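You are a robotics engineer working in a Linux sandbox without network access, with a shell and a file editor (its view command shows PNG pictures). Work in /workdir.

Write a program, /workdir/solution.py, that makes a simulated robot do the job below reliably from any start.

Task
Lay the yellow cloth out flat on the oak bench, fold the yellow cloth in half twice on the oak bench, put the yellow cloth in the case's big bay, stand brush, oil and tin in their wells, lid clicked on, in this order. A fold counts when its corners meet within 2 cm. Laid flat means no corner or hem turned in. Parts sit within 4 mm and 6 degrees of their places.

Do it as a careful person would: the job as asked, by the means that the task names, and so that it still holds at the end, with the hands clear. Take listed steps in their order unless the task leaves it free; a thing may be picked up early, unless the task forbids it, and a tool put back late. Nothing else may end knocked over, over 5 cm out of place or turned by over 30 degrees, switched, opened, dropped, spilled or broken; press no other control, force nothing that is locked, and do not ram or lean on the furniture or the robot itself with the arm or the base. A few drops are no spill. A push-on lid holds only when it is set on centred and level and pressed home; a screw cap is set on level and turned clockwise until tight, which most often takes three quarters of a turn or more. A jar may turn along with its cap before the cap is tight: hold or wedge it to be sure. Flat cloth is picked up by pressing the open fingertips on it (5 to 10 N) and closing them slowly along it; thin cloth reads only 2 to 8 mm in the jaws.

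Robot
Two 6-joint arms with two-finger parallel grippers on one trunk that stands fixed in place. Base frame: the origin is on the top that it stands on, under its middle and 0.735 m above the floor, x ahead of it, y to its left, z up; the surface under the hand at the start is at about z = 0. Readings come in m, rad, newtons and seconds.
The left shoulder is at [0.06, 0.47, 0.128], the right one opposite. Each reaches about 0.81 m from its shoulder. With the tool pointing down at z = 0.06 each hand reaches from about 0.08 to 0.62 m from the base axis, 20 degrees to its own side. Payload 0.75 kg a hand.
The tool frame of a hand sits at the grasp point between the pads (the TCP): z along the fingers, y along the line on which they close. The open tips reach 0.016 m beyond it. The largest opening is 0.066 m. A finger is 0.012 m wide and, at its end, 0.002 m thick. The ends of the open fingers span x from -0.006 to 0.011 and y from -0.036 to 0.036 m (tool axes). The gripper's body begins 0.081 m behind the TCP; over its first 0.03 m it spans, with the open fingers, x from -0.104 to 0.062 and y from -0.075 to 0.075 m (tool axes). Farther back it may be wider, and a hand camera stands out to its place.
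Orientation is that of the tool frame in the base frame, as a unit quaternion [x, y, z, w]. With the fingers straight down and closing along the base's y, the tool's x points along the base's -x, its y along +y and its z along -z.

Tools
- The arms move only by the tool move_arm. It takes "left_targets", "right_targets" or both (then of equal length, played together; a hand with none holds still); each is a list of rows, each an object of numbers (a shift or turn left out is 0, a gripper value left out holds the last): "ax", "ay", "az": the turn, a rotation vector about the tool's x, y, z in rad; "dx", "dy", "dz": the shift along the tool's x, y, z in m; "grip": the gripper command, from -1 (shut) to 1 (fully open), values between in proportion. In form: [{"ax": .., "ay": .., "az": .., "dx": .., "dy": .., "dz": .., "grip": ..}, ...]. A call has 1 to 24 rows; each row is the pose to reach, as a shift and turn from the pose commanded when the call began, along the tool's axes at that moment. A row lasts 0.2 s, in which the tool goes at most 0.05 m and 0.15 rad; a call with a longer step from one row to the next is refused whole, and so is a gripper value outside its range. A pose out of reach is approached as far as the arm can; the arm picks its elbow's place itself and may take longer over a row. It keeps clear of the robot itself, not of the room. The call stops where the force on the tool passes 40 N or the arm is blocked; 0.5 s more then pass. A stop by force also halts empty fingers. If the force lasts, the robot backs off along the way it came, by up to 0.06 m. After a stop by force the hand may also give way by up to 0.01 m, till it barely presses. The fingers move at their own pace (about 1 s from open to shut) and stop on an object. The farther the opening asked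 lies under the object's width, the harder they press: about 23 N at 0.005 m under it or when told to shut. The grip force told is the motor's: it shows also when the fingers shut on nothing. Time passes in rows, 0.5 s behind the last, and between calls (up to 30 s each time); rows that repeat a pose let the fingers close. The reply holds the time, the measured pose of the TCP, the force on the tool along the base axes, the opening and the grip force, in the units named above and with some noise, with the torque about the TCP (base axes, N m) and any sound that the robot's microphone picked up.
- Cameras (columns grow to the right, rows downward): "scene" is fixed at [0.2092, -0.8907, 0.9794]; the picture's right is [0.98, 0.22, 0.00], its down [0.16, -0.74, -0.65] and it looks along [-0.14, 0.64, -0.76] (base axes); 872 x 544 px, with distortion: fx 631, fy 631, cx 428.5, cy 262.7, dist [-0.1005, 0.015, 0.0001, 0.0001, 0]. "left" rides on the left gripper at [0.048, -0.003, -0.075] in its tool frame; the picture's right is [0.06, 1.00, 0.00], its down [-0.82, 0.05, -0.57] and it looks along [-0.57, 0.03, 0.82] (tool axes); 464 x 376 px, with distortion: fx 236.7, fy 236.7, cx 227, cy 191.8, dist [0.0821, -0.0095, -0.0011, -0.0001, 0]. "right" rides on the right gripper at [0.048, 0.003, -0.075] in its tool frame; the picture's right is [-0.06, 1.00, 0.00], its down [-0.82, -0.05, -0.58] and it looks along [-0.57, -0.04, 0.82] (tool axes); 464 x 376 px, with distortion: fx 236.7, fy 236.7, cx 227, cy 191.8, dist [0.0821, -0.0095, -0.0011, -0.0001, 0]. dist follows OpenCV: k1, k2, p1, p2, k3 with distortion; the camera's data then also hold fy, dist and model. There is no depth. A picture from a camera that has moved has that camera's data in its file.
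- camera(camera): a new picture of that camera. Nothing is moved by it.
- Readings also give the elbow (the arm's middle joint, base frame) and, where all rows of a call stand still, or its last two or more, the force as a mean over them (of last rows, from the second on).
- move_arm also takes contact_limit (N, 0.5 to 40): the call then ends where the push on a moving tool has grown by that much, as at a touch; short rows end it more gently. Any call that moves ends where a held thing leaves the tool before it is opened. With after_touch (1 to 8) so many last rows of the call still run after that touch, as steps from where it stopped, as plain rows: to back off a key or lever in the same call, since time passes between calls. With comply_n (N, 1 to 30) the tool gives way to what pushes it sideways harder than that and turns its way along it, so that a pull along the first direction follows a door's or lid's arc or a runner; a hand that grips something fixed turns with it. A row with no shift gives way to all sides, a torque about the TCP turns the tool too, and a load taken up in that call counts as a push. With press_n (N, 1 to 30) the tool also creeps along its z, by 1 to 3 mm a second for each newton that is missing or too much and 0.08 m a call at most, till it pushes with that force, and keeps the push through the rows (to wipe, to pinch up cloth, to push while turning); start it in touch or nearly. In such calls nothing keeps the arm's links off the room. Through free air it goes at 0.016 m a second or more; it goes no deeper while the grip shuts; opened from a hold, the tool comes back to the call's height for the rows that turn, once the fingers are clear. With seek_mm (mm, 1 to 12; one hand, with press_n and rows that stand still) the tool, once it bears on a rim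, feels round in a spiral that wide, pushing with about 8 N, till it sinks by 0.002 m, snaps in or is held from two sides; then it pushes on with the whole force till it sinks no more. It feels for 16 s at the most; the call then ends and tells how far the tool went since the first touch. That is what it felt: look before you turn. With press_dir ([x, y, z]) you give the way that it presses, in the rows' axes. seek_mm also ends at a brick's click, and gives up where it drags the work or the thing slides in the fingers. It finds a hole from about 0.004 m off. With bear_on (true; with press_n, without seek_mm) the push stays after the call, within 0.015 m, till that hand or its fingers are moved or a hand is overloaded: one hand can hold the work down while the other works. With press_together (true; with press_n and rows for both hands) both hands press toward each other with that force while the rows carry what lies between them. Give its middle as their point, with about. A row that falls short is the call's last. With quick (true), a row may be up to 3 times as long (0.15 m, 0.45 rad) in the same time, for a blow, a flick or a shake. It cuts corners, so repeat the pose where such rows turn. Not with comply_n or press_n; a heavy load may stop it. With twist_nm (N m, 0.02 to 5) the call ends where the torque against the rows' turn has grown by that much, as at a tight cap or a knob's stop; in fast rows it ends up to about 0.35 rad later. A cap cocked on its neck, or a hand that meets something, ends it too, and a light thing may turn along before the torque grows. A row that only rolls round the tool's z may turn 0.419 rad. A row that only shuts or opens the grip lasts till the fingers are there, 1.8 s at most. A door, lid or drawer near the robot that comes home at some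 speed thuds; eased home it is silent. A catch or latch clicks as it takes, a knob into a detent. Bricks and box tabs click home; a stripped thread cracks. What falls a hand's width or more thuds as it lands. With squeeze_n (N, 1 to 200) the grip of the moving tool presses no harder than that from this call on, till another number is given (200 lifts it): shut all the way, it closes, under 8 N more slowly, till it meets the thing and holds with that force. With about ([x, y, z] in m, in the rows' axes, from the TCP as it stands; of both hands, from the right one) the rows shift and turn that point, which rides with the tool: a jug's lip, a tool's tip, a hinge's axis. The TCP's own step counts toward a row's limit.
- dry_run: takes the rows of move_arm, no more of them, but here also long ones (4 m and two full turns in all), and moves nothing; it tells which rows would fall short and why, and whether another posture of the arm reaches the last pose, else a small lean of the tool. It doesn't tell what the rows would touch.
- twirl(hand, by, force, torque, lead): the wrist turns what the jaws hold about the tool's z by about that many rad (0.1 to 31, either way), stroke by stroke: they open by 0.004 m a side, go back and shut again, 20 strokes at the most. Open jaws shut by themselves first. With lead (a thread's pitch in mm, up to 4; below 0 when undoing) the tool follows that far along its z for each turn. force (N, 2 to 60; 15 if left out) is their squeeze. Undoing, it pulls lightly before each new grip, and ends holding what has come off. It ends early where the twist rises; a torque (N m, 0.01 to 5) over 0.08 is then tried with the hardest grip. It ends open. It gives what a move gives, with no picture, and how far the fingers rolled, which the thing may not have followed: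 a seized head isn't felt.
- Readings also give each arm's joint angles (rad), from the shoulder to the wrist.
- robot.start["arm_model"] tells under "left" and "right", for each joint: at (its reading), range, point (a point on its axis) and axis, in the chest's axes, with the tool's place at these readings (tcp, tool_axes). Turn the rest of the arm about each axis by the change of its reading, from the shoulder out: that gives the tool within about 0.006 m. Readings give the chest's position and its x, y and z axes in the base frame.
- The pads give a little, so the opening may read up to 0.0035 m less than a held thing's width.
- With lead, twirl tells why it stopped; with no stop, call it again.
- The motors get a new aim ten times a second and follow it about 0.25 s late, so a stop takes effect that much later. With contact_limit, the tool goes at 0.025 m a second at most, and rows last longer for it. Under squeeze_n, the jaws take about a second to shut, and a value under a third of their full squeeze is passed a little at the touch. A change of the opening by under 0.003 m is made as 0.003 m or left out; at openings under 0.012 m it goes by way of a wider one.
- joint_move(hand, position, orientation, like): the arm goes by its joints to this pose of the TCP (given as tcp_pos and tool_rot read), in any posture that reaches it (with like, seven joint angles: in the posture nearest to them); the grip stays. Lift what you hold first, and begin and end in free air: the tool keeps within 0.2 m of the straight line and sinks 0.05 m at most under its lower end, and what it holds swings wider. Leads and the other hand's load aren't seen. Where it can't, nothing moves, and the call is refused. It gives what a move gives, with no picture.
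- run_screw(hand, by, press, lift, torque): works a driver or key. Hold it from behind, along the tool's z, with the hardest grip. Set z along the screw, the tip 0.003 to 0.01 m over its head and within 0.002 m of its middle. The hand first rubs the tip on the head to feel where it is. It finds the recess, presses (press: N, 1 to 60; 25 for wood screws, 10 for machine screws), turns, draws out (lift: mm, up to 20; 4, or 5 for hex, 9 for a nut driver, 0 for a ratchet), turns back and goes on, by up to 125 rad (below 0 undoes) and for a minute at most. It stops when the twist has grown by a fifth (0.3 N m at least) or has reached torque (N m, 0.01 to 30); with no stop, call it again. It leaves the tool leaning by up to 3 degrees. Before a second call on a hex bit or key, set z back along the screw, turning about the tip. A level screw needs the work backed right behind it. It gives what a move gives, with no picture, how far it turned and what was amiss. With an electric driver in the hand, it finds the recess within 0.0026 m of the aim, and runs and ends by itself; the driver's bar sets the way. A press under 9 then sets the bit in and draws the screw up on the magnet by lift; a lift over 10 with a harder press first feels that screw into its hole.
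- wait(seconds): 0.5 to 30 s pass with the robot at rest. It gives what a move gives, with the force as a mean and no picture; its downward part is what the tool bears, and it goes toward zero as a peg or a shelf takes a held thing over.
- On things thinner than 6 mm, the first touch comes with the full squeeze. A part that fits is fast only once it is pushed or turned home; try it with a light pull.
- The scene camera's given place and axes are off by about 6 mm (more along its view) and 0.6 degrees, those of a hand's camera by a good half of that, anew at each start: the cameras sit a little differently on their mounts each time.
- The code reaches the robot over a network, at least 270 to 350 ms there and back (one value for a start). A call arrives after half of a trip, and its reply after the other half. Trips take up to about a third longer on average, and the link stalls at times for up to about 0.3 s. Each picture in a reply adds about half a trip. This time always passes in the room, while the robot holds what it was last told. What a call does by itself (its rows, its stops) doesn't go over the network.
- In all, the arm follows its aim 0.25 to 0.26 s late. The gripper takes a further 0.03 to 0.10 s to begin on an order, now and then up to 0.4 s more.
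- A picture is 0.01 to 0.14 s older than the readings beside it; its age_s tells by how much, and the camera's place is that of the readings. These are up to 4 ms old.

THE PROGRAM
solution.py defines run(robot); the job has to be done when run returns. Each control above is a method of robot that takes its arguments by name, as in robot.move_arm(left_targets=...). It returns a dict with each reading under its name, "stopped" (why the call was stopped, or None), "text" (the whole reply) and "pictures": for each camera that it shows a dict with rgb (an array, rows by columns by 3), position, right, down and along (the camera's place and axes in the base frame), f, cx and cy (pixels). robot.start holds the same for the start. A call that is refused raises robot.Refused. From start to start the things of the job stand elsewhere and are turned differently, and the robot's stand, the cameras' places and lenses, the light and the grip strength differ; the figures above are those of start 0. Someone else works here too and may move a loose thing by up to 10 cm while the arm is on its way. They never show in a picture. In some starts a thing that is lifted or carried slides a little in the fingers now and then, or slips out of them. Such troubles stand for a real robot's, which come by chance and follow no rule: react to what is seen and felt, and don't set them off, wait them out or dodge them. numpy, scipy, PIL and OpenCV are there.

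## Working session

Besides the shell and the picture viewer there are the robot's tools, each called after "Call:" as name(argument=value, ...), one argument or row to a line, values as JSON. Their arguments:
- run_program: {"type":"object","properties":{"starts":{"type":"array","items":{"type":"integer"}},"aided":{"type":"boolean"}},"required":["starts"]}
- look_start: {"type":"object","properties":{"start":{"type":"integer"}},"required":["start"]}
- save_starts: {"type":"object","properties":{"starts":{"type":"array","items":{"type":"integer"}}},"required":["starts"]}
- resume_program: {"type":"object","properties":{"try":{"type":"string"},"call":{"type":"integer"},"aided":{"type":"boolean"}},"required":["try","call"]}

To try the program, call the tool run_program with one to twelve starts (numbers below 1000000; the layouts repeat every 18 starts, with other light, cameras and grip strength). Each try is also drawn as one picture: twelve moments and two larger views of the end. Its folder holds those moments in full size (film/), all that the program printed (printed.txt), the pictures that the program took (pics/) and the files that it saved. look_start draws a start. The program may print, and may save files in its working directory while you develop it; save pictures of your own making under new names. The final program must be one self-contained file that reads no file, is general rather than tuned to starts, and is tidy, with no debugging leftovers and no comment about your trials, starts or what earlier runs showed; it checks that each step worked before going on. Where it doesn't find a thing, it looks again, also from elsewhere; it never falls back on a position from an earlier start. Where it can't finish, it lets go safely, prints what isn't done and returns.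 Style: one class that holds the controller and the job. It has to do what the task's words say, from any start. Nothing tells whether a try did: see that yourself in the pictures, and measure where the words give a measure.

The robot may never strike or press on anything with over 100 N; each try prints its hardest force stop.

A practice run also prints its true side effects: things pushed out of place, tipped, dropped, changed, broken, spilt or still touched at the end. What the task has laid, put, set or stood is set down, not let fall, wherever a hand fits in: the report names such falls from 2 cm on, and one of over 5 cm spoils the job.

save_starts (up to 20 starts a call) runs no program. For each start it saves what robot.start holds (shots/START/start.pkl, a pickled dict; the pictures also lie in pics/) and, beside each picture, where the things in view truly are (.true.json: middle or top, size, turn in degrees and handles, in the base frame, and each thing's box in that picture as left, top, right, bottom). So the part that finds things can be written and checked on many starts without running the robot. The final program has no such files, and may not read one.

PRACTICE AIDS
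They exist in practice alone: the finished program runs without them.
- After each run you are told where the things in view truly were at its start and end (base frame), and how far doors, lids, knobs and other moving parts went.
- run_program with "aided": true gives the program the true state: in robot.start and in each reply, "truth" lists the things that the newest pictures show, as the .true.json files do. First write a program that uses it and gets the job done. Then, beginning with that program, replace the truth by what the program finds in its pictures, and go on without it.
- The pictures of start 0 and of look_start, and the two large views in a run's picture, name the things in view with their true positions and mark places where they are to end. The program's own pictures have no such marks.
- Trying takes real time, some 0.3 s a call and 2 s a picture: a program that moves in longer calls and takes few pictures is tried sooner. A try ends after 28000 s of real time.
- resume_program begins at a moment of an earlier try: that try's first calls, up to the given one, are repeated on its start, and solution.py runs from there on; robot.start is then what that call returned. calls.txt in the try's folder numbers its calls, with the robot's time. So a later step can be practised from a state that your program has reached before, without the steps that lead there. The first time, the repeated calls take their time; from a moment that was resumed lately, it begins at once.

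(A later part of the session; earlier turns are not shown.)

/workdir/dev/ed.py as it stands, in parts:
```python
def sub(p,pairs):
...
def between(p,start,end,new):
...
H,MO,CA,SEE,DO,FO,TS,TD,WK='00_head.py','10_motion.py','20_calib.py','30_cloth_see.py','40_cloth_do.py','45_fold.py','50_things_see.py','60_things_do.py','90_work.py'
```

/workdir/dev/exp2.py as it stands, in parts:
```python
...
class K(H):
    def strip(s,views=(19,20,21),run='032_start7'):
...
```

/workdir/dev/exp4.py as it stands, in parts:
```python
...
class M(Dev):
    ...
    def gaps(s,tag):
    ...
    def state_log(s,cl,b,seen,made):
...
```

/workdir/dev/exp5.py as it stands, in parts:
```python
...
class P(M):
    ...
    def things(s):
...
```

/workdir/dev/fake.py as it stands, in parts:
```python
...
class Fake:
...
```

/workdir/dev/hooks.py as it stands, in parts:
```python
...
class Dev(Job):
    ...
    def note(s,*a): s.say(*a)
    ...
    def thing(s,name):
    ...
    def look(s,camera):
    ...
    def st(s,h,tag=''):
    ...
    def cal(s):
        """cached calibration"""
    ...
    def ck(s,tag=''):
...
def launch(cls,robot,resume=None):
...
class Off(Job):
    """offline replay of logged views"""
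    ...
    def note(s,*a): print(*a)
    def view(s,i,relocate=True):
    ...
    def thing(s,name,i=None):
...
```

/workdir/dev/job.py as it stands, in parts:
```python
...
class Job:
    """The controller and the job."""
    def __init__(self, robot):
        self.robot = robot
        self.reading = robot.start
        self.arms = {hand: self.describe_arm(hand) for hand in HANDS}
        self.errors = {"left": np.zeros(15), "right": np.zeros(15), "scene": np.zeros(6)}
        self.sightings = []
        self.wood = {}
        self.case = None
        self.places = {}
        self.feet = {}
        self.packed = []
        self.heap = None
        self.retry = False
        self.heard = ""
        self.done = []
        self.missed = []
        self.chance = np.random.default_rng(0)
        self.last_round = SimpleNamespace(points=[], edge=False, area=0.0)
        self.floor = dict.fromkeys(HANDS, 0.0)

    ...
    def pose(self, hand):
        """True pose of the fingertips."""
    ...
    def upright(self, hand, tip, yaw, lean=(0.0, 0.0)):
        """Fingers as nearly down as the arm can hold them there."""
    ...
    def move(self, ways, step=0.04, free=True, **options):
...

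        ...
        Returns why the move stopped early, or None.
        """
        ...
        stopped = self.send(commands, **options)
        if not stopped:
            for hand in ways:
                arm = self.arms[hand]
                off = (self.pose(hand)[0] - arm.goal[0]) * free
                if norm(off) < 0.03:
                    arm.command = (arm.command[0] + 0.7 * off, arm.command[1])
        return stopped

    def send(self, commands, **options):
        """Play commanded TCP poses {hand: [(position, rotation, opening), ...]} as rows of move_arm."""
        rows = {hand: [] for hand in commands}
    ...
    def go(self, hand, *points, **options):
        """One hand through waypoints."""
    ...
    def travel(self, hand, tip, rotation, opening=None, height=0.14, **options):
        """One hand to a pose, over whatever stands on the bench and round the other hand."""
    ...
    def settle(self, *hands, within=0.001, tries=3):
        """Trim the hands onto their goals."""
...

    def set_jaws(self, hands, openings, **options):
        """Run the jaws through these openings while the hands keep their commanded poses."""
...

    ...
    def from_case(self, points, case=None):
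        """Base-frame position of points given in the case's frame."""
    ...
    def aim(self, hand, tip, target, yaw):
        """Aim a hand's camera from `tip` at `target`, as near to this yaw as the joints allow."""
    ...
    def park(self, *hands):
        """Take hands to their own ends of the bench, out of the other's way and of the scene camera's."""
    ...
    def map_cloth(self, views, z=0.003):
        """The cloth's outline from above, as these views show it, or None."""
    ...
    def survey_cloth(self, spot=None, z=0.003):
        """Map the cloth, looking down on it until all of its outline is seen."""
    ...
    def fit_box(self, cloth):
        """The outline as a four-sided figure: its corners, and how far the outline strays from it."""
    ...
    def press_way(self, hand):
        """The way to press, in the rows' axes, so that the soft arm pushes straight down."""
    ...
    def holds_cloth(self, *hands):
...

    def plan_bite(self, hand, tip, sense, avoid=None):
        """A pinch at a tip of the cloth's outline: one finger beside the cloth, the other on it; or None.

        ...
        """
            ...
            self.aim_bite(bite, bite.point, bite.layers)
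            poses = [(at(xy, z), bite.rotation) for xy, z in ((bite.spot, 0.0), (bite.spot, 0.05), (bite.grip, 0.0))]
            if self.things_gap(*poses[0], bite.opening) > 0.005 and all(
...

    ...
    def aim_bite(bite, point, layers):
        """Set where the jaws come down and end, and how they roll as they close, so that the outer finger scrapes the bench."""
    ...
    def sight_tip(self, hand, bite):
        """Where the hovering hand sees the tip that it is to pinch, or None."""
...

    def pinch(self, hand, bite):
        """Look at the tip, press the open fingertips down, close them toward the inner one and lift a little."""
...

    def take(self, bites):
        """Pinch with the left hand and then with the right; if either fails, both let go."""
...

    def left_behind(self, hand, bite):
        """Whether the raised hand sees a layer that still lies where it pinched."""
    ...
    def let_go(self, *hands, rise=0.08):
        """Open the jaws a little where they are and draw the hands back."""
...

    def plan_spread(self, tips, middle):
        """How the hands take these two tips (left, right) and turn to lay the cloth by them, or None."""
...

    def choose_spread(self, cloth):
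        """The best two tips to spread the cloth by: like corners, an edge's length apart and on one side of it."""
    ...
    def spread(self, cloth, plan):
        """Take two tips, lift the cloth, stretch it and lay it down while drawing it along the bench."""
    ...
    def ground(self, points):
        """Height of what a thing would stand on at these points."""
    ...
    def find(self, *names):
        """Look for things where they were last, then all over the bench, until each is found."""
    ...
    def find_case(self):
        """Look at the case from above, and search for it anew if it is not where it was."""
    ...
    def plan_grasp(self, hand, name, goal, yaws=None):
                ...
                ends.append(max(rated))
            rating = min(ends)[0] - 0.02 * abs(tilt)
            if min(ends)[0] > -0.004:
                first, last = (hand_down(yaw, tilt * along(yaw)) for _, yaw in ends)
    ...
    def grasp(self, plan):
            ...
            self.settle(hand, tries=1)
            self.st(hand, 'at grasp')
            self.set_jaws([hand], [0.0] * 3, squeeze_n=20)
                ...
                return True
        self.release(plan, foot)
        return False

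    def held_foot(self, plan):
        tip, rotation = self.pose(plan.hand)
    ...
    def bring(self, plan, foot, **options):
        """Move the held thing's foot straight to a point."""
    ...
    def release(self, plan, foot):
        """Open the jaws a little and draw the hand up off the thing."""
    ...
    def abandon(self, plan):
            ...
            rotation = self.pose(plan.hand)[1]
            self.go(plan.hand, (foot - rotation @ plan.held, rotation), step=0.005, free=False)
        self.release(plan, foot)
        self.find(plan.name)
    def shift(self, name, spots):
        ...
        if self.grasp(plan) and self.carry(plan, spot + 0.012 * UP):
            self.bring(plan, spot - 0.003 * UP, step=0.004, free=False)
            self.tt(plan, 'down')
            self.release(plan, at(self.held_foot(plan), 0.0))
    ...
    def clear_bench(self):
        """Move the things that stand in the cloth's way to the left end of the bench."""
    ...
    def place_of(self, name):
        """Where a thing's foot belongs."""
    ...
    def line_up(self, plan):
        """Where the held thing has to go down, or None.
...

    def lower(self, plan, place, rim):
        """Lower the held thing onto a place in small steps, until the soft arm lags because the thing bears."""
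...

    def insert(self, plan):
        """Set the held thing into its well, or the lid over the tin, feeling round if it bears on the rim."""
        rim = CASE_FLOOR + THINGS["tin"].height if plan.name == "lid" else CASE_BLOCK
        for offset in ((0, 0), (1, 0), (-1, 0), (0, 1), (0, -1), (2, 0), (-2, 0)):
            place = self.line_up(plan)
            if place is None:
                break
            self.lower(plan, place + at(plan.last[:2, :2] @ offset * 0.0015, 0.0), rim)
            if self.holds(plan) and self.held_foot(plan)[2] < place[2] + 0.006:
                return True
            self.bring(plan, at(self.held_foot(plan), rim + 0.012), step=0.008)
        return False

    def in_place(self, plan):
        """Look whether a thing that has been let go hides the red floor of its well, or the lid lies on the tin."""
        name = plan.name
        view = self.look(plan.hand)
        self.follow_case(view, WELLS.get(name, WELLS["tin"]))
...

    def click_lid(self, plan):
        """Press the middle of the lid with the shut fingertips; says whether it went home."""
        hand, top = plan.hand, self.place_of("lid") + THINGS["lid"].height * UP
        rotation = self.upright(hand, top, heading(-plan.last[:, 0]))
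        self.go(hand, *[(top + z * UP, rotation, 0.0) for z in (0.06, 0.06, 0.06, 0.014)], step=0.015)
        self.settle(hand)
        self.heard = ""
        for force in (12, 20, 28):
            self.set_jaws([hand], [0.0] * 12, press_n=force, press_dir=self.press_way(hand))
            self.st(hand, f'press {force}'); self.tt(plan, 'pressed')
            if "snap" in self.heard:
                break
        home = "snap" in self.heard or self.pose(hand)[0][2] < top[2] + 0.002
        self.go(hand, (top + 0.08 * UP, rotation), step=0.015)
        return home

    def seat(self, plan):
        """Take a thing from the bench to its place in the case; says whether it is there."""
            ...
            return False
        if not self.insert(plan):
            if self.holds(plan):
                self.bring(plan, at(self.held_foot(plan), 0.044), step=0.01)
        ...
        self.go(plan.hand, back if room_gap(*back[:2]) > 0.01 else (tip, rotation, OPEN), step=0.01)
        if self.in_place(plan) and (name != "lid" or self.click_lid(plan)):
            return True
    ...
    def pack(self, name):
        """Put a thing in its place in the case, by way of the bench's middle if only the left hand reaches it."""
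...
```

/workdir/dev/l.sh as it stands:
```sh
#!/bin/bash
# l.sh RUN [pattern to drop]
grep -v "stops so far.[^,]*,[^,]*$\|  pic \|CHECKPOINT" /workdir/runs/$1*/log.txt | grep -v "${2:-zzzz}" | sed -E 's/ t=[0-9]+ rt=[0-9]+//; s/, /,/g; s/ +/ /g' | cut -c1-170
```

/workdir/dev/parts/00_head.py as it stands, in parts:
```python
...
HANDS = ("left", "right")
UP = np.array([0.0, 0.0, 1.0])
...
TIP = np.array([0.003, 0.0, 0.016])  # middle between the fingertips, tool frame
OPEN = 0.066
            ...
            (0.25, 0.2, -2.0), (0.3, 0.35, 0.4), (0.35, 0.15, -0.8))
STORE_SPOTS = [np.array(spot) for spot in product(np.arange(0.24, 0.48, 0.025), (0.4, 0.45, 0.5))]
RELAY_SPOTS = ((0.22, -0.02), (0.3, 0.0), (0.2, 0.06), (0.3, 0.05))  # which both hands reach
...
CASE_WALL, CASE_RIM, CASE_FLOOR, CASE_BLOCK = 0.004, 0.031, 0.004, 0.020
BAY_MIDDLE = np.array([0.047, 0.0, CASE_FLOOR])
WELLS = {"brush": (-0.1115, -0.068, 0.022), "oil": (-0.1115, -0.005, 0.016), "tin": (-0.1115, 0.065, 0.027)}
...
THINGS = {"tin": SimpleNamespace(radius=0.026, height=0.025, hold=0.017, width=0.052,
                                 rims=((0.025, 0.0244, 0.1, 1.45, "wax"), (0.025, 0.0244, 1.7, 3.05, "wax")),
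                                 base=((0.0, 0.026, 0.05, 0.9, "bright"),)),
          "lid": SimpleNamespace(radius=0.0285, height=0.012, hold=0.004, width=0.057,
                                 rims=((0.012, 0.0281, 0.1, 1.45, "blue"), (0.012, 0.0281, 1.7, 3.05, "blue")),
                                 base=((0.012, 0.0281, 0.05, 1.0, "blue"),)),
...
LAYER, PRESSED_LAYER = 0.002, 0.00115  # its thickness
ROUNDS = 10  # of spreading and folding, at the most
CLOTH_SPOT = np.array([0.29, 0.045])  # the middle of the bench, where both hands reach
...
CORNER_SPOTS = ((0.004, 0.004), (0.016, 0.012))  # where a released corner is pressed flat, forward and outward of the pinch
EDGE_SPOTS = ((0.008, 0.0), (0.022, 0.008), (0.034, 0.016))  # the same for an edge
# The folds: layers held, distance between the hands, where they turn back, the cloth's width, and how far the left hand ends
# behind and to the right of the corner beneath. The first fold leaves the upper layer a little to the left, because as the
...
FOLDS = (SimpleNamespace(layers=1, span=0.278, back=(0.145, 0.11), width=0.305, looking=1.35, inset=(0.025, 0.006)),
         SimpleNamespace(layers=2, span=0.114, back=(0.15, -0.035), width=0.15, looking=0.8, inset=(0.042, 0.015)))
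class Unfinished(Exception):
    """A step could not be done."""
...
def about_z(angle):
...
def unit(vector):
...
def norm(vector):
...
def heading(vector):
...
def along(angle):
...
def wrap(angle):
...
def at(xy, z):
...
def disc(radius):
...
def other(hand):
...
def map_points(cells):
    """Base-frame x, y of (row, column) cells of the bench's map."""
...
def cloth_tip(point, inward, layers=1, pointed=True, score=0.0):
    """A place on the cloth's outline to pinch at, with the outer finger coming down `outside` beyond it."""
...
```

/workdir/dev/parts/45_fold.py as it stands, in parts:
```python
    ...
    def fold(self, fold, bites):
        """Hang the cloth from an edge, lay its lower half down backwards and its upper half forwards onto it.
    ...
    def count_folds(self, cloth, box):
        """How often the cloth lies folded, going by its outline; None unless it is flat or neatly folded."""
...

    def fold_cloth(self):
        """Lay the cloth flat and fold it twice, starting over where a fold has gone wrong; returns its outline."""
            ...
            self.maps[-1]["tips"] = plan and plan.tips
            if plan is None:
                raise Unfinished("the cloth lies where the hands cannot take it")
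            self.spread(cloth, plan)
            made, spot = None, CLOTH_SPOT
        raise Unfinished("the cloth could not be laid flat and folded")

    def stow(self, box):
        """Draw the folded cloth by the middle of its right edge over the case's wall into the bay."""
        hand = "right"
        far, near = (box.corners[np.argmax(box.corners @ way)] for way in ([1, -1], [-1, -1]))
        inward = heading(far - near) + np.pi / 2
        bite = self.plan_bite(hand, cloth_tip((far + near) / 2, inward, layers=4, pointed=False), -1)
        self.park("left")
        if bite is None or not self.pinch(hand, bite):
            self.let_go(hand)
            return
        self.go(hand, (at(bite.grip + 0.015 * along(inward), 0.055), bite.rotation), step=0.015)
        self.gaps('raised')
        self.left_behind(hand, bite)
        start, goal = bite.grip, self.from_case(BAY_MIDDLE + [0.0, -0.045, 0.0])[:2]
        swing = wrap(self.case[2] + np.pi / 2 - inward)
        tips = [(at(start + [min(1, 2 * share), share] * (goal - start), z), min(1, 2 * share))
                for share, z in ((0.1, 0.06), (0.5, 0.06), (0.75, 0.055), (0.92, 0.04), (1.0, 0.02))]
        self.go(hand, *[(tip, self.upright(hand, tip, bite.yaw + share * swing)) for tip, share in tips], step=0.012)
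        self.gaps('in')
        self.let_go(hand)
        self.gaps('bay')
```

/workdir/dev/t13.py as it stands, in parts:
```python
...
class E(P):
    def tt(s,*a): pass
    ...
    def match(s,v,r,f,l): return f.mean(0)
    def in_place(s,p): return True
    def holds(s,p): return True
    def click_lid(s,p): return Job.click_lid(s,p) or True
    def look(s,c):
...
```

View /workdir/runs/051_start17/film.png

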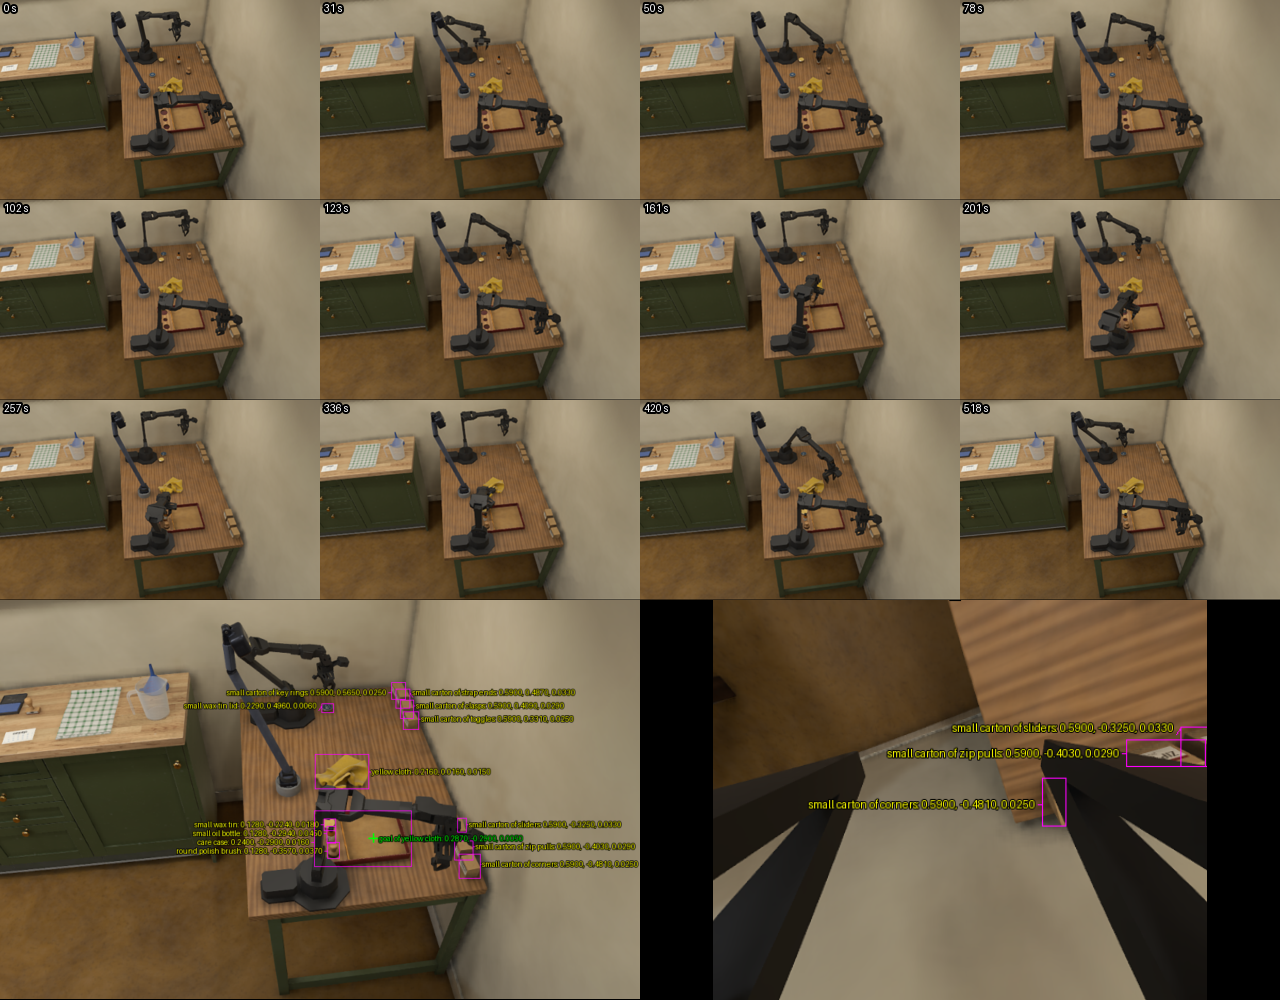

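```bash
cd /workdir && python3 - <<'E'
import re,glob
for f in sorted(glob.glob('runs/051_*/log.txt')):
    seq=[];out=[]
    for l in open(f):
        m=re.search(r'lower (\S+) \[([^]]*)\] (\w+) true \[([^]]*)\] tilt (\d+).*F \[([^]]*)\]',l)
        if m: seq.append((m[3],float(m[2].split()[2]),float(m[6].split(',')[2]),int(m[4].split(',')[2]),int(m[5])))
        elif seq and ' ! ' not in l:
            print(f[9:16],seq[0][0],'lag',[s[1] for s in seq[-5:]],'Fz',[s[2] for s in seq[-5:]],'rng %.1f..%.1f'%(min(s[2] for s in seq[:-3]),max(s[2] for s in seq[:-3])),'z',[s[3] for s in seq[-3:]],'tilt',seq[-1][4]); seq=[]
E
dev/l.sh 051_start7 "match\|carry \[" | awk '/seat oil/{f=1} /shift tin/{f=0} f' | sed 's/ open.*F / F /; s/case.*//' | head -24
```

```text
[137] seat oil [ 0.3915 -0.0015 0. ] 0.96 0.15 0.0086 1.6
[146] seat oil [0.3924 0.0006 0. ] 0.96 0.15 0.0086 1.6
[155] at grasp right [0.3923 0.001 0.0359] off [0.1 0.9 0.9] F [1.9,2.3,3.2] open 0.0536 0.0
[156] closed oil true [391,1,0] tilt 0 model [392,0,0] F [-6.3,-8.7,-0.2]
[158] carried oil true [129,-284,47] tilt 0 model [126,-282,44] F [1,11] 
[160] in hand [-0.6 -1.4 -0. ] place [0.6 0.3 0. ]
[160] REL oil measured-true fwd 1.3 left -0.2 dz -3 tilt 0
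[162] lower 0.028 [ 1.1 -0.4 0.4] oil true [130,-297,32] tilt 0 model [127,-297,28] F [2,-2] 
[163] lower 0.026 [-0.6 0.3 0.5] oil true [128,-296,29] tilt 0 model [125,-296,26] F [-1,-1] 
[164] lower 0.024 [-0.5 0.2 0.1] oil true [128,-297,27] tilt 0 model [125,-296,24] F [-1,-2] 
[165] lower 0.022 [0.1 0.4 0.7] oil true [129,-296,26] tilt 0 model [126,-296,23] F [1,-1] 
[166] lower 0.020 [0.1 0.3 1.1] oil true [129,-296,24] tilt 0 model [126,-296,21] F [1,-1] 
[167] lower 0.018 [0.2 0. 1.1] oil true [129,-297,22] tilt 0 model [126,-297,19] F [1,-2] 
[168] lower 0.016 [0.3 0.3 0.7] oil true [129,-296,20] tilt 0 model [126,-296,17] F [1,-1] 
[169] lower 0.014 [0.1 0.5 0.7] oil true [129,-296,18] tilt 1 model [126,-296,15] F [1,-1] 
[170] lower 0.012 [-0. 1.7 2.2] oil true [129,-295,16] tilt 3 model [126,-295,14] F [1,0] 
[171] lower 0.010 [0.1 3.6 3.2] oil true [129,-292,14] tilt 6 model [126,-293,13] F [1,3] 
[174] in hand [ 0.8 -3.2 0. ] place [0.7 0.2 0. ]
[174] REL oil measured-true fwd -3.8 left -0.5 dz 0 tilt 8
[179] lower 0.028 [0.3 0.1 0.5] oil true [128,-294,29] tilt 8 model [126,-298,28] F [-1,1] 
[180] lower 0.026 [ 0.1 -0.4 0.1] oil true [128,-294,27] tilt 8 model [126,-299,26] F [-1,1] 
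[181] lower 0.024 [0.5 0.1 0.4] oil true [128,-294,25] tilt 8 model [126,-298,24] F [-1,1] 
[182] lower 0.022 [ 0.4 -0. 0.6] oil true [128,-294,23] tilt 8 model [126,-298,23] F [-1,1] 
[183] lower 0.020 [0.5 0.2 0.7] oil true [128,-293,21] tilt 8 model [126,-298,21] F [-1,2] Traceback (most recent call last):
  File "<stdin>", line 6, in <module>
IndexError: list index out of range
```

```bash
cd /workdir && python3 - <<'E'
import re,glob
for f in sorted(glob.glob('runs/051_*/log.txt')):
    seq=[];out=[]
    for l in open(f):
        m=re.search(r'lower (\S+) \[([^]]*)\] (\w+) true \[([^]]*)\] tilt (\d+).*F \[([^]]*)\]',l)
        if m: seq.append((m[3],float(m[2].split()[2]),[float(x) for x in re.split('[, ]+',m[6].strip())],int(m[4].split(',')[2]),int(m[5])))
        elif seq and ' ! ' not in l:
            if len(seq)>4: print(f[14:16],seq[0][0],'lag',[s[1] for s in seq[-4:]],'Fz',[s[2][2] for s in seq[-4:]],'rng %.1f..%.1f'%(min(s[2][2] for s in seq[:-3]),max(s[2][2] for s in seq[:-3])),'z',[s[3] for s in seq[-3:]],'tilt',seq[-1][4],'Fxy',seq[-1][2][:2])
            seq=[]
E
grep "lower 0.01[0-6]" runs/051_start7/log.txt | sed -n 5,8p | cut -c1-220
```

```text
[168 t=292 rt=373] lower 0.016 [0.3 0.3 0.7] oil true [129, -296, 20] tilt 0 model [126, -296, 17] open 0.0283 F [0.4, 1.4, 4.0] OFF [1, -1] case [240, -290],-90.0
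[169 t=293 rt=374] lower 0.014 [0.1 0.5 0.7] oil true [129, -296, 18] tilt 1 model [126, -296, 15] open 0.0283 F [-1.3, -1.0, 8.6] OFF [1, -1] case [240, -290],-90.0
[170 t=294 rt=376] lower 0.012 [-0.   1.7  2.2] oil true [129, -295, 16] tilt 3 model [126, -295, 14] open 0.0283 F [-1.5, -1.5, 10.4] OFF [1, 0] case [240, -290],-90.0
[171 t=295 rt=378] lower 0.010 [0.1 3.6 3.2] oil true [129, -292, 14] tilt 6 model [126, -293, 13] open 0.0283 F [-2.6, 1.8, 13.0] OFF [1, 3] case [240, -290],-90.0Traceback (most recent call last):
  File "<stdin>", line 8, in <module>
IndexError: list index out of range
```

```bash
cd /workdir && python3 - <<'E'
import re,glob
for f in sorted(glob.glob('runs/051_*/log.txt')):
    seq=[];out=[]
    for l in open(f):
        m=re.search(r'lower (\S+) \[([^]]*)\] (\w+) true \[([^]]*)\] tilt (\d+).* F \[([^]]*)\]',l)
        if m: seq.append((m[3],float(m[2].split()[2]),[float(x) for x in re.split('[, ]+',m[6].strip())],int(m[4].split(',')[2]),int(m[5])))
        elif seq and ' ! ' not in l:
            if len(seq)>4: print(f[14:16],seq[0][0],'lag',[s[1] for s in seq[-4:]],'Fz',[s[2][2] for s in seq[-4:]],'rng %.1f..%.1f'%(min(s[2][2] for s in seq[:-3]),max(s[2][2] for s in seq[:-3])),'z',[s[3] for s in seq[-3:]],'tilt',seq[-1][4],'Fxy',seq[-1][2][:2])
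            seq=[]
E
```

```text
0/ brush lag [-0.1, 0.1, 0.3, 2.1] Fz [3.6, 4.5, 4.3, 20.0] rng 3.3..4.8 z [7, 5, 5] tilt 0 Fxy [-1.9, -1.4]
0/ oil lag [2.3, 2.2, 1.7, 2.8] Fz [3.0, 4.6, 4.0, 12.7] rng 2.7..4.5 z [8, 6, 5] tilt 0 Fxy [1.1, -1.6]
0/ tin lag [1.3, 1.2, 2.0, 3.2] Fz [2.9, 4.0, 11.7, 17.7] rng 0.8..4.0 z [6, 5, 5] tilt 0 Fxy [0.2, 1.0]
0/ lid lag [2.0, 2.2, 1.8, 3.4] Fz [1.3, 3.8, 5.7, 13.7] rng 0.6..4.1 z [23, 20, 20] tilt 0 Fxy [-1.0, -1.6]
10 brush lag [1.3, 1.2, 2.9, 3.9] Fz [4.6, 6.9, 18.2, 21.6] rng 3.5..5.2 z [5, 5, 5] tilt 0 Fxy [-0.5, -1.4]
10 oil lag [2.0, 2.5, 3.1, 4.7] Fz [5.1, 4.1, 15.4, 23.1] rng 3.3..5.1 z [6, 5, 5] tilt 1 Fxy [-0.4, -3.7]
10 tin lag [1.8, 1.3, 2.9, 4.6] Fz [3.2, 3.5, 14.1, 19.9] rng 3.0..4.8 z [5, 5, 5] tilt 0 Fxy [0.8, -5.3]
10 lid lag [0.3, 0.6, 1.9, 3.3] Fz [3.3, 8.6, 7.2, 17.1] rng 3.2..4.5 z [21, 20, 20] tilt 0 Fxy [0.5, -2.5]
17 brush lag [2.6, 2.4, 3.3, 5.0] Fz [3.4, 4.9, 10.7, 18.2] rng 3.2..4.8 z [6, 5, 5] tilt 0 Fxy [0.6, -2.8]
17 oil lag [2.3, 2.1, 3.6, 5.3] Fz [3.9, 3.4, 14.0, 21.5] rng 2.9..4.9 z [5, 5, 5] tilt 1 Fxy [-2.2, -3.4]
17 tin lag [0.6, -0.1, 1.1, 2.5] Fz [4.0, 3.5, 8.6, 11.9] rng 3.0..4.6 z [5, 5, 5] tilt 1 Fxy [-0.6, 0.6]
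7/ brush lag [1.7, 1.4, 1.4, 1.3] Fz [4.7, 4.9, 3.4, 6.3] rng 2.8..4.9 z [9, 7, 5] tilt 2 Fxy [-0.5, -0.5]
7/ oil lag [0.7, 0.7, 2.2, 3.2] Fz [4.0, 8.6, 10.4, 13.0] rng 3.9..4.6 z [18, 16, 14] tilt 6 Fxy [-2.6, 1.8]
7/ oil lag [0.1, 0.8, 2.0, 3.0] Fz [4.7, 8.0, 11.6, 13.2] rng 3.9..5.0 z [13, 12, 10] tilt 13 Fxy [-0.1, 0.1]
7/ oil lag [2.4, 2.3, 2.2, 3.9] Fz [3.4, 4.4, 6.4, 16.6] rng 3.4..5.0 z [5, 3, 3] tilt 14 Fxy [-1.3, -2.5]
7/ tin lag [1.2, 1.3, 1.5, 3.2] Fz [4.1, 3.2, 4.8, 10.8] rng -0.1..6.2 z [7, 5, 5] tilt 1 Fxy [0.5, 0.5]
7/ lid lag [1.0, 1.3, 2.2, 3.8] Fz [2.7, 3.7, 7.9, 13.6] rng 2.7..4.6 z [22, 21, 21] tilt 0 Fxy [0.3, 1.9]
8/ brush lag [1.2, 0.8, 0.9, 1.6] Fz [4.3, 4.4, 3.6, 9.5] rng 3.3..4.5 z [8, 6, 5] tilt 1 Fxy [-2.8, -0.3]
8/ oil lag [2.2, 1.8, 1.5, 2.5] Fz [4.3, 3.4, 4.5, 13.3] rng 2.2..5.1 z [8, 6, 5] tilt 0 Fxy [0.2, -1.5]
8/ tin lag [1.1, 1.6, 1.6, 3.4] Fz [2.2, 3.1, 3.7, 12.7] rng 0.6..3.7 z [7, 5, 5] tilt 0 Fxy [-2.1, -2.6]
8/ lid lag [1.1, 0.4, 2.2, 3.1] Fz [4.4, 6.4, 10.1, 13.5] rng 3.0..5.1 z [21, 21, 20] tilt 0 Fxy [-1.4, -0.9]
9/ brush lag [1.2, 1.3, 1.8, 3.5] Fz [5.0, 6.0, 8.8, 18.8] rng 3.8..5.7 z [6, 5, 5] tilt 1 Fxy [-2.3, -3.7]
9/ oil lag [2.2, 2.0, 2.2, 3.9] Fz [4.9, 4.9, 9.1, 21.4] rng 3.9..5.5 z [7, 5, 5] tilt 0 Fxy [0.2, -1.8]
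9/ tin lag [3.7, 4.3, 3.3, 4.4] Fz [4.0, 4.6, 4.2, 6.4] rng 1.9..4.9 z [9, 6, 5] tilt 0 Fxy [1.0, -0.6]
9/ lid lag [1.2, 1.3, 1.8, 3.2] Fz [4.4, 4.6, 7.0, 12.7] rng 3.7..4.9 z [22, 21, 21] tilt 1 Fxy [-1.1, -1.0]
```

```bash
cd /workdir/dev && cp -r parts parts_051 && python3 - <<'E'
from ed import *
sub(H,[('np.arange(0.24, 0.48, 0.025), (0.4, 0.45, 0.5)','np.arange(0.28, 0.49, 0.025), (0.4, 0.45, 0.5)'),
("EDGE_SPOTS = ((0.008, 0.0), (0.022, 0.008), (0.034, 0.016))  # the same for an edge\n",""),
("BAY_MIDDLE = np.array([0.047, 0.0, CASE_FLOOR])","BAY_MIDDLE, BAY_HALF = np.array([0.047, 0.0, CASE_FLOOR]), np.array([0.107, 0.11])"),
("ROUNDS = 10 ","ROUNDS = 14 "),
])
sub(MO,[('''    def set_jaws(''','''    def descend(self, hand, depth, step=0.002, push=3.5, trimmed=0.0):
        """Lower a hand from its goal in small steps until it bears with this force, or lags as if it did.

        For the first `trimmed` metres it is steered sideways too. Says whether it bears.
        """
        tip, rotation = self.arms[hand].goal
        forces, lags = [], []
        for drop in np.arange(step, depth + step / 2, step):
            stopped = self.go(hand, (tip - drop * UP, rotation), free=np.array([1, 1, 0]) * (drop < trimmed))
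            forces.append(self.reading[f"{hand}_force"][2])
            lags.append(self.pose(hand)[0][2] - tip[2] + drop)
            friction = np.clip(np.median(forces[:3]), 4.5, 12.0)
            if stopped or forces[-1] > friction + push or lags[-1] > min(lags) + 0.0008 * push:
                break
        else:
            stopped = None
        self.note("descend", hand, np.round(forces, 0), np.round(np.array(lags) * 1000, 1)[-4:], self.pose(hand)[0])
        return bool(stopped) or drop < depth - step / 2

    def set_jaws(''')])
sub(MO,[('''        else:
            stopped = None
        self.note("descend"''','''        self.note("descend"'''),('''        For the first `trimmed` metres it is steered sideways too. Says whether it bears.
''','''        For the first `trimmed` metres it is steered sideways too.
'''),('''        return bool(stopped) or drop < depth - step / 2
''','')])
between(TD,"        if not stopped:\n            self.settle(hand)\n","            self.st(hand, 'at grasp')",'''        if not stopped:
            self.settle(hand)
            stopped = self.go(hand, (foot + max(thing.hold, 0.012) * UP, plan.first), step=0.005, contact_limit=20)
        if not stopped and thing.hold < 0.012:
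            self.descend(hand, 0.02, trimmed=0.007)
            foot = at(foot, min(self.pose(hand)[0][2], foot[2] + 0.007))
            self.go(hand, (foot + thing.hold * UP, plan.first))
        if not stopped and norm(self.pose(hand)[0] - foot - thing.hold * UP) < 0.007:
            self.settle(hand, within=0.0015, tries=1)
''')
sub(TD,[('''        self.release(plan, foot)
        return False

    def held_foot''','''        self.release(plan, self.feet[name])
        return False

    def held_foot'''),
('''            self.go(plan.hand, (foot - rotation @ plan.held, rotation), step=0.005, free=False)
''','''            self.go(plan.hand, (foot + 0.01 * UP - rotation @ plan.held, rotation), step=0.005, contact_limit=15)
            self.descend(plan.hand, 0.035)
'''),
('''            self.bring(plan, spot - 0.003 * UP, step=0.004, free=False)
''','''            self.descend(plan.hand, 0.022)
'''),
('''            rating = min(ends)[0] - 0.02 * abs(tilt)
''','''            rating = min(ends)[0] - 0.02 * abs(tilt) - 0.005 * self.chance.random() * self.retry
'''),
])
between(TD,"    def lower(","    def in_place(",'''    def insert(self, plan):
        """Set the held thing into its well, or the lid over the tin, feeling round if it bears on the rim."""
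        rim = CASE_FLOOR + THINGS["tin"].height if plan.name == "lid" else CASE_BLOCK
        for offset in ((0, 0), (1, 0), (-1, 0), (0, 1), (0, -1), (2, 0), (-2, 0)):
            place = self.line_up(plan)
            if place is None:
                break
            self.bring(plan, at(place[:2] + plan.last[:2, :2] @ offset * 0.0015, rim + 0.011), step=0.006)
            self.settle(plan.hand, within=0.0006)
            self.descend(plan.hand, rim + 0.017 - place[2], step=0.0015, trimmed=0.013)
            self.tt(plan, 'lowered')
            if self.holds(plan) and self.held_foot(plan)[2] < (rim + place[2]) / 2 + 0.001:
                return True
            self.bring(plan, at(self.held_foot(plan), rim + 0.012), step=0.008)
        return False

''')
between(TD,"    def click_lid(","    def seat(",'''    def click_lid(self, plan):
        """Press the lid home with the shut fingertips, in the middle and then round it; says whether it has snapped on."""
        hand, top = plan.hand, self.place_of("lid") + THINGS["lid"].height * UP
        rotation = self.upright(hand, top, heading(-plan.last[:, 0]))
        self.go(hand, *[(top + 0.06 * UP, rotation, 0.0)] * 3, step=0.015)
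        for x, y, push in ((0, 0, 12), (0, 0, 22), (1, 0, 16), (-1, 0, 16), (0, 1, 16), (0, -1, 16)):
            self.go(hand, (top + [0.014 * x, 0.014 * y, 0.012], rotation), step=0.015)
            self.descend(hand, 0.024, step=0.0015, push=push, trimmed=0.006)
            self.tt(plan, 'pressed')
            self.go(hand, (at(self.pose(hand)[0], top[2] + 0.012), rotation), step=0.008)
            if "snap" in self.heard:
                break
        self.go(hand, (top + 0.08 * UP, rotation), step=0.015)
        return "snap" in self.heard

''')
sub(TD,[('''        if not self.insert(plan):
''','''        self.heard = ""
        if not self.insert(plan):
'''),
('''        if self.in_place(plan) and (name != "lid" or self.click_lid(plan)):''','''        if (self.in_place(plan) or "snap" in self.heard) and (name != "lid" or self.click_lid(plan)):''')])

# cloth: split pinch, add fetch
between(DO,"    def pinch(self","    def take(",'''    def nip(self, hand, bite, floor=0.0):
        """Press the open fingertips down, close them toward the inner one and lift a little; says whether they hold cloth."""
        spot, rotation, opening = bite.spot, bite.rotation, bite.opening
        heights = (floor + 0.035, floor + 0.007 + PRESSED_LAYER * bite.layers)
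        if self.go(hand, *[(at(spot, z), rotation, opening) for z in heights], step=0.008):
            return False
        position, axes = self.arms[hand].command
        rows = [(position + at((opening - now) / 2 * along(bite.inward), 0.0) - (turned - rotation) @ TIP,
                 turned @ rotation.T @ axes, now) for turned, now in zip(bite.rotations, bite.openings)]
        if self.send({hand: rows[:1] * 4 + rows + rows[-1:] * 5}, press_n=8, press_dir=self.press_way(hand)):
            self.set_jaws([hand], [0.0] * 3)
        self.st(hand, 'closed')
        self.floor[hand] = self.pose(hand)[0][2] - floor - PRESSED_LAYER * bite.layers - 0.005 * abs(bite.tilt)
        self.go(hand, *[(at(bite.grip, floor + 0.02), rotation)] * 2)
        self.note("pinch", hand, bite.point, "yaw", round(bite.yaw, 2), "tilt", bite.tilt, self.holds_cloth(hand), self.opening(hand))
        if self.holds_cloth(hand):
            return True
        self.set_jaws([hand], [0.02] * 2)
        return False

    def pinch(self, hand, bite):
        """Look at a tip of the cloth from close above and take it, in up to three ways."""
        for again, extra in enumerate((0.0, -1.0, 1.5)):
            if self.travel(hand, at(bite.spot, 0.0) - 0.06 * bite.rotation[:, 2], bite.rotation, OPEN,
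                           height=0.04 if again else 0.09):
                return False
            point = self.sight_tip(hand, bite)
            self.note("sighted", hand, None if point is None else ((point - bite.point) * 1000).round())
            if point is None:
                return False
            bite.opening += 0.004 * bool(again)
            self.aim_bite(bite, point, bite.layers + extra)
            if self.nip(hand, bite):
                return True
        return False

''')
sub(DO,[('''    def plan_bite(self, hand, tip, sense, avoid=None):''','''    def plan_bite(self, hand, tip, sense, avoid=None, floor=0.0):'''),
('''            poses = [(at(xy, z), bite.rotation) for xy, z in''','''            poses = [(at(xy, floor + z), bite.rotation) for xy, z in'''),
('''    def plan_spread(self''','''    def fetch(self, cloth):
        """Pinch the cloth wherever one hand gets at it, and lay it down in the middle of the bench."""
        cells = np.argwhere(cv2.erode(cloth.mask, disc(25)) if cloth.area > 0.015 else cloth.mask)
        for point in map_points(self.chance.permutation(cells)[:60]):
            hand = "left" if point[1] > 0.0 else "right"
            local = (at(point, 0.0) - at(self.case, 0.0)) @ about_z(self.case[2])
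            in_bay = (np.abs(local - BAY_MIDDLE)[:2] < BAY_HALF - 0.03).all()
            tip = cloth_tip(point, heading(cloth.middle - point), layers=2)
            tip.opening, tip.outside = 0.055, -0.001
            bites = [self.plan_bite(hand, tip, sense, floor=0.011 * in_bay) for sense in (1, -1)]
            bite = next((bite for bite in bites if bite), None)
            if bite and (in_bay or not self.ground(at(point, 0.0))):
                break
        else:
            raise Unfinished("the cloth lies where the hands cannot take it")
        self.park(other(hand))
        self.travel(hand, at(bite.spot, 0.08), bite.rotation, OPEN)
        if self.nip(hand, bite, 0.007 * in_bay):
            away = unit(CLOTH_SPOT - bite.grip if norm(CLOTH_SPOT - bite.grip) > 0.1 else [-1.0, 0.0])
            tips = [at(bite.grip, 0.15), at((bite.grip + CLOTH_SPOT) / 2 - 0.05 * away, 0.3)] + [
                at(CLOTH_SPOT + ahead * away, z) for ahead, z in ((-0.07, 0.3), (0.0, 0.18), (0.06, 0.07), (0.09, 0.025))]
            self.go(hand, *[(tip, self.upright(hand, tip, bite.yaw)) for tip in tips], step=0.025)
        self.let_go(hand)

    def plan_spread(self''')])
sub(FO,[('''            if plan is None:
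                raise Unfinished("the cloth lies where the hands cannot take it")
            self.spread(cloth, plan)
''','''            if plan is None or self.ground(np.c_[cloth.outline, 0 * cloth.outline[:, 0]]).mean() > 0.3 * CASE_BLOCK:
                self.fetch(cloth)
            else:
                self.spread(cloth, plan)
''')])
between(FO,"    def stow(",None,'''    def stow(self, box):
        """Draw the folded cloth by the middle of its right edge over the case's wall into the bay; says whether it took it."""
        hand = "right"
        far, near = (box.corners[np.argmax(box.corners @ way)] for way in ([1, -1], [-1, -1]))
        inward = heading(far - near) + np.pi / 2
        bite = self.plan_bite(hand, cloth_tip((far + near) / 2, inward, layers=4, pointed=False), -1)
        self.park("left")
        if bite is None or not self.pinch(hand, bite):
            self.let_go(hand)
            return False
        self.go(hand, (at(bite.grip + 0.015 * along(inward), 0.055), bite.rotation), step=0.015)
        self.gaps('raised')
        self.left_behind(hand, bite)
        start, goal = bite.grip, self.from_case(BAY_MIDDLE + [0.0, -0.045, 0.0])[:2]
        swing = wrap(self.case[2] + np.pi / 2 - inward)
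        tips = [(at(start + [min(1, 2 * share), share] * (goal - start), z), min(1, 2 * share))
                for share, z in ((0.1, 0.06), (0.5, 0.06), (0.75, 0.055), (0.92, 0.04), (1.0, 0.02))]
        self.go(hand, *[(tip, self.upright(hand, tip, bite.yaw + share * swing)) for tip, share in tips], step=0.012)
        self.gaps('in')
        self.let_go(hand)
        self.gaps('bay')
        return True

    def lies_in_bay(self):
        """Look whether the cloth lies folded between the bay's walls."""
        cloth = self.map_cloth([self.find_case()], 0.012)
        if cloth is None:
            return False
        local = (cloth.outline - self.case[:2]) @ about_z(self.case[2])[:2, :2]
        box = self.fit_box(cloth)
        self.state_log(cloth, box, self.count_folds(cloth, box), 'bay')
        self.note("bay margin", (BAY_HALF - np.abs(local - BAY_MIDDLE[:2]).max(0)))
        return (np.abs(local - BAY_MIDDLE[:2]) < BAY_HALF).all() and self.count_folds(cloth, box) == 2
''')
s=open('parts/45_fold.py').read()
i=s.index("    def fold_cloth("); j=s.index("    def stow(")
s=s[:i]+'''    def pack_cloth(self):
        """Lay the cloth flat, fold it twice and put it in the bay, starting over where a step has gone wrong."""
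        made, spot = None, None
        for _ in range(ROUNDS):
            cloth = self.survey_cloth(spot, 0.003 + LAYER * (made or 0))
            box = self.fit_box(cloth)
            seen = self.count_folds(cloth, box)
            self.state_log(cloth, box, seen, made)
            made = seen if seen in (0, made) else None
            if made == 2:
                self.find_case()
                if self.stow(box):
                    if self.lies_in_bay():
                        return
                    made, spot = None, None
                continue
            bites = None if made is None else (self.plan_first_fold, self.plan_second_fold)[made](box)
            if bites:
                made += self.fold(FOLDS[made], bites) is not None
                self.last_round = SimpleNamespace(points=[np.add(FOLDS[0].back, [0.05, y]) for y in (-0.15, 0.15)], edge=True, area=1.0)
                spot = np.add(FOLDS[made == 2].back, [0.11, 0.0])
                continue
            plan = self.choose_spread(cloth)
            self.maps[-1]["tips"] = plan and plan.tips
            if plan is None or self.ground(np.c_[cloth.outline, 0 * cloth.outline[:, 0]]).mean() > 0.3 * CASE_BLOCK:
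                self.fetch(cloth)
            else:
                self.spread(cloth, plan)
            made, spot = None, CLOTH_SPOT
        raise Unfinished("the cloth could not be laid flat, folded and put in the bay")

'''+s[j:]
open('parts/45_fold.py','w').write(s)
open('parts/90_work.py','w').write('''
    # ------------------------------------------------------------------ the job

    def clear_hands(self):
        """Set down whatever the hands still hold, and take them out of the way."""
        for hand in HANDS:
            tip, rotation = self.pose(hand)
            if self.reading[f"{hand}_grip_force"] > 5 and self.opening(hand) > 0.0005:
                self.go(hand, (at(tip, min(tip[2], 0.07)), rotation), step=0.01, contact_limit=15)
                self.descend(hand, 0.07)
                self.let_go(hand)
        self.park(*HANDS)

    def work(self):
        to_do = ["cloth", "brush", "oil", "tin", "lid"]
        try:
            self.cal()
            self.find(*THINGS)
            self.clear_bench()
            self.ck('cleared')
            self.pack_cloth()
            to_do.remove("cloth")
            self.ck('cloth')
            for name in to_do[:]:
                self.pack(name)
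                to_do.remove(name)
        except (Unfinished, self.robot.Refused) as trouble:
            print(f"Stopped: {trouble}. Not packed: {', '.join(to_do)}.")
        self.clear_hands()


def run(robot):
    Job(robot).work()
''')
E
python3 build.py; python3 t13.py "[0,9,17]"; cat t11.py t12.py fake.py; python3 - <<'E'
import sys; sys.path.insert(0,'/workdir/dev')
from hooks import *
import glob
for r in sorted(glob.glob('/workdir/runs/048*')):
    o=Off(r.split('/')[-1]); print(r,[(i,e['camera'],e['tag']) for i,e in enumerate(o.L)][-5:])
E
```

```text
0 2 [422 t=560 rt=2] END
9 2 [423 t=564 rt=2] END
17 2 [421 t=550 rt=2] END
import sys; sys.path.insert(0,'/workdir/dev'); sys.path.insert(0,'/workdir')
from fake import *
import solution
os.chdir('/workdir/tmp')
E=solution.Exp
E.calibrate_on=lambda s,h,L:[s.aim(h,*x) for x in L]
E.cal=E.calibrate
E.ck=lambda s,t='':0
E.sight_tip=lambda s,h,b:b.point
seq=iter([None,0,1,2,2,2])
boxes=iter([None,[[.47,.18],[.17,.18],[.17,-.12],[.47,-.12]],[[.33,.22],[.175,.22],[.175,-.08],[.33,-.08]],[[.33,.07],[.175,.07],[.175,-.08],[.33,-.08]],None])
def fb(s,cl):
    c=next(boxes)
    if c is None: return None
    c=np.array(c); return SimpleNamespace(corners=c,tips=c,sides=np.ones(4),bulge=0.,blunt=np.zeros(4),points=np.zeros(4))
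E.fit_box=fb
E.count_folds=lambda s,c,b:next(seq)
E.corner_ahead=lambda s,h,l,z:np.array([l+.08,(.22 if h=='left' else -.085) if z<.003 else (.035 if h=='left' else -.11)])
solution.run(Fake(int(sys.argv[1]) if len(sys.argv)>1 else 7))
import sys; sys.path.insert(0,'/workdir/dev'); sys.path.insert(0,'/workdir')
from fake import *
import solution
os.chdir('/workdir/tmp')
E=solution.Exp
E.ck=lambda s,t='':0
E.sight_tip=lambda s,h,b:b.point
E.left_behind=lambda s,h,b:Job.left_behind(s,h,b) and False
E.corner_ahead=lambda s,v,sd,l,z:np.array([l+.08,(.25 if sd>0 else -.055) if z<.003 else (.04 if sd>0 else -.11)])
least=[1]
old=Job.move
def move(s,ways,**k):
    P={h:[s.pose(h)] for h in HANDS}
    for pts in zip(*ways.values()):
        for h in HANDS: P[h]+=s.between(h,P[h][-1],(np.asarray(pts[list(ways).index(h)][0],float),pts[list(ways).index(h)][1]),5) if h in ways else [P[h][-1]]*5
    g=min(hands_gap(a,b) for a,b in zip(*P.values())); r=min(room_gap(*p) for h in ways for p in P[h]); k2=min(s.slack(h,*p) for h in ways for p in P[h])
    if g<.014 or r<.01 or k2<.02: s.say('TIGHT',sys._getframe(2).f_code.co_name,round(g,3),round(r,3),round(k2,2))
    return old(s,ways,**k)
Job.move=move
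oi=E.work
def work(s):
    for h in HANDS:
        p,R=s.arms[h].command; s.robot.r[h+'_tcp_pos']=p; s.robot.r[h+'_tool_rot']=Rotation.from_matrix(R).as_quat()
    s.reading=dict(s.robot.r); oi(s)
E.work=work
solution.run(Fake(int(sys.argv[1]) if len(sys.argv)>1 else 7))
"""kinematic stand-in robot, to catch plain errors before a run"""
import sys; sys.path.insert(0,'/workdir/dev')
from hooks import *
class Fake:
    class Refused(Exception): pass
    def __init__(s,k):
        s.start=pickle.load(open(f'/workdir/shots/{k}/start.pkl','rb')); s.r={k:v for k,v in s.start.items() if k not in('pictures','arm_model')}
        import json,glob
        s.start['truth']=s.r['truth']=json.load(open(glob.glob(f'/workdir/shots/{k}/pics/*scene*.true.json')[0]))
        T=s.r['truth']; s.start['truth']=s.r['truth']=T if isinstance(T,list) else T['things']
        s.r['text']=''; s.r['stopped']=None
    def move_arm(s,**k):
        for h in HANDS:
            rows=k.get(h+'_targets')
            if not rows: continue
            assert len(rows)<=24
            r=rows[-1]; R=Rotation.from_quat(s.r[h+'_tool_rot']).as_matrix()
            s.r[h+'_tcp_pos']=np.array(s.r[h+'_tcp_pos'])+R@[r['dx'],r['dy'],r['dz']]
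            s.r[h+'_tool_rot']=Rotation.from_matrix(R@turn([r['ax'],r['ay'],r['az']])).as_quat()
            if 'grip' in r: s.r[h+'_opening']=max(.002,(r['grip']+1)/2*OPEN)
        s.r['clock']+=.2*len(k.get('left_targets') or k['right_targets'])+.8
        return dict(s.r)
    def joint_move(s,**k): return dict(s.r)
    def wait(s,**k): return dict(s.r)
    def camera(s,camera): return dict(pictures={camera:s.start['pictures'][camera]},text='',stopped=None)
    def dry_run(s,**k): return dict(text='',stopped=None)
/workdir/runs/048_start13 [(0, 'right', 'sight_tip'), (1, 'right', 'left_behind'), (2, 'right', 'look_down')]
```

```bash
cd /workdir/dev && cat > ../solution.py <<'E'
import sys; sys.path.insert(0,'/workdir/dev')
from exp5 import *
class Exp(P):
    def work(s):
        Job.work(s); s.look('scene'); s.things(); s.gaps('end')
def run(robot): launch(Exp,robot)
E
cat > t11.py <<'E'
import sys; sys.path.insert(0,'/workdir/dev'); sys.path.insert(0,'/workdir')
from fake import *
import solution
os.chdir('/workdir/tmp')
E=solution.Exp
E.calibrate_on=lambda s,h,L:[s.aim(h,*x) for x in L]
E.cal=E.calibrate
E.ck=lambda s,t='':0
E.find=lambda s,*n:s.feet.update({k:np.array([.3+.05*i,.45,0]) for i,k in enumerate(n)})
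E.pack=lambda s,n:0
E.follow_case=lambda s,*a:True
E.sight_tip=lambda s,h,b:b.point
seq=iter([None,None,0,1,2,2,2,None,None,None,None]+[None]*20)
boxes=iter([None,None,[[.47,.18],[.17,.18],[.17,-.12],[.47,-.12]],[[.33,.22],[.175,.22],[.175,-.08],[.33,-.08]],[[.33,.07],[.175,.07],[.175,-.08],[.33,-.08]]]+[None]*20)
def fb(s,cl):
    c=next(boxes)
    if c is None: return None
    c=np.array(c); return SimpleNamespace(corners=c,tips=c,sides=np.ones(4),bulge=0.,blunt=np.zeros(4),points=np.zeros(4))
E.fit_box=fb
E.count_folds=lambda s,c,b:next(seq)
first=[1]
E.choose_spread=lambda s,c:(first.pop() and None) if first else Job.choose_spread(s,c)
E.left_behind=lambda s,h,b:False
E.corner_ahead=lambda s,v,sd,l,z:np.array([l+.08,(.25 if sd>0 else -.055) if z<.003 else (.04 if sd>0 else -.11)])
J.ROUNDS=6
solution.run(Fake(int(sys.argv[1]) if len(sys.argv)>1 else 7))
E
python3 t11.py 7; grep -v "  pic" ../tmp/log.txt | cut -c1-140 | grep -i "pinch\|tight\|Error\|line\|END\|margin"
python3 - <<'E'
import sys; sys.path.insert(0,'/workdir/dev')
from hooks import *
o=Off('048_start13'); v=o.view(2); o.find_case=lambda:v; o.state_log=lambda cl,b,s,m:print(s,b.sides,b.bulge,b.blunt); print(o.lies_in_bay())
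E
```

```text
Stopped: the cloth could not be laid flat, folded and put in the bay. Not packed: cloth, brush, oil, tin, lid.
[35 t=63 rt=4] pinch left [0.242 0.009] yaw -2.65 tilt 0.0 True 0.002
[56 t=97 rt=7] pinch left [0.196  0.1686] yaw -2.67 tilt 0.0 True 0.002
[61 t=111 rt=7] pinch right [ 0.1167 -0.0058] yaw 1.58 tilt 0.45 True 0.002
[100 t=183 rt=10] pinch left [0.47 0.18] yaw -0.79 tilt 0.0 True 0.002
[105 t=196 rt=10] pinch right [ 0.47 -0.12] yaw 0.79 tilt 0.0 True 0.002
[136 t=248 rt=14] pinch left [ 0.33 -0.08] yaw -2.29 tilt 0.45 True 0.002
[141 t=262 rt=14] pinch right [ 0.175 -0.08 ] yaw -0.7 tilt 0.0 True 0.002
[177 t=328 rt=17] pinch right [ 0.2525 -0.08  ] yaw -0.0 tilt 0.0 True 0.002
[201 t=364 rt=20] pinch left [0.196  0.1686] yaw 0.47 tilt 0.0 True 0.002
[206 t=378 rt=20] pinch right [ 0.1167 -0.0058] yaw -1.56 tilt 0.0 True 0.002
[232 t=436 rt=20] CLOTH end [[174, 25, 1], [156, -68, 1], [340, -16, 1], [203, 177, 1]] 0.37 0.047
[232 t=436 rt=20] GAPS end [(0, 1, 94)]
[232 t=436 rt=20] END
2 [0.1628 0.1559 0.1506 0.1667] 0.0075447424298331345 [0.0002 0.007  0.0021 0.0098]
bay margin [0.0191 0.0176]
True
```

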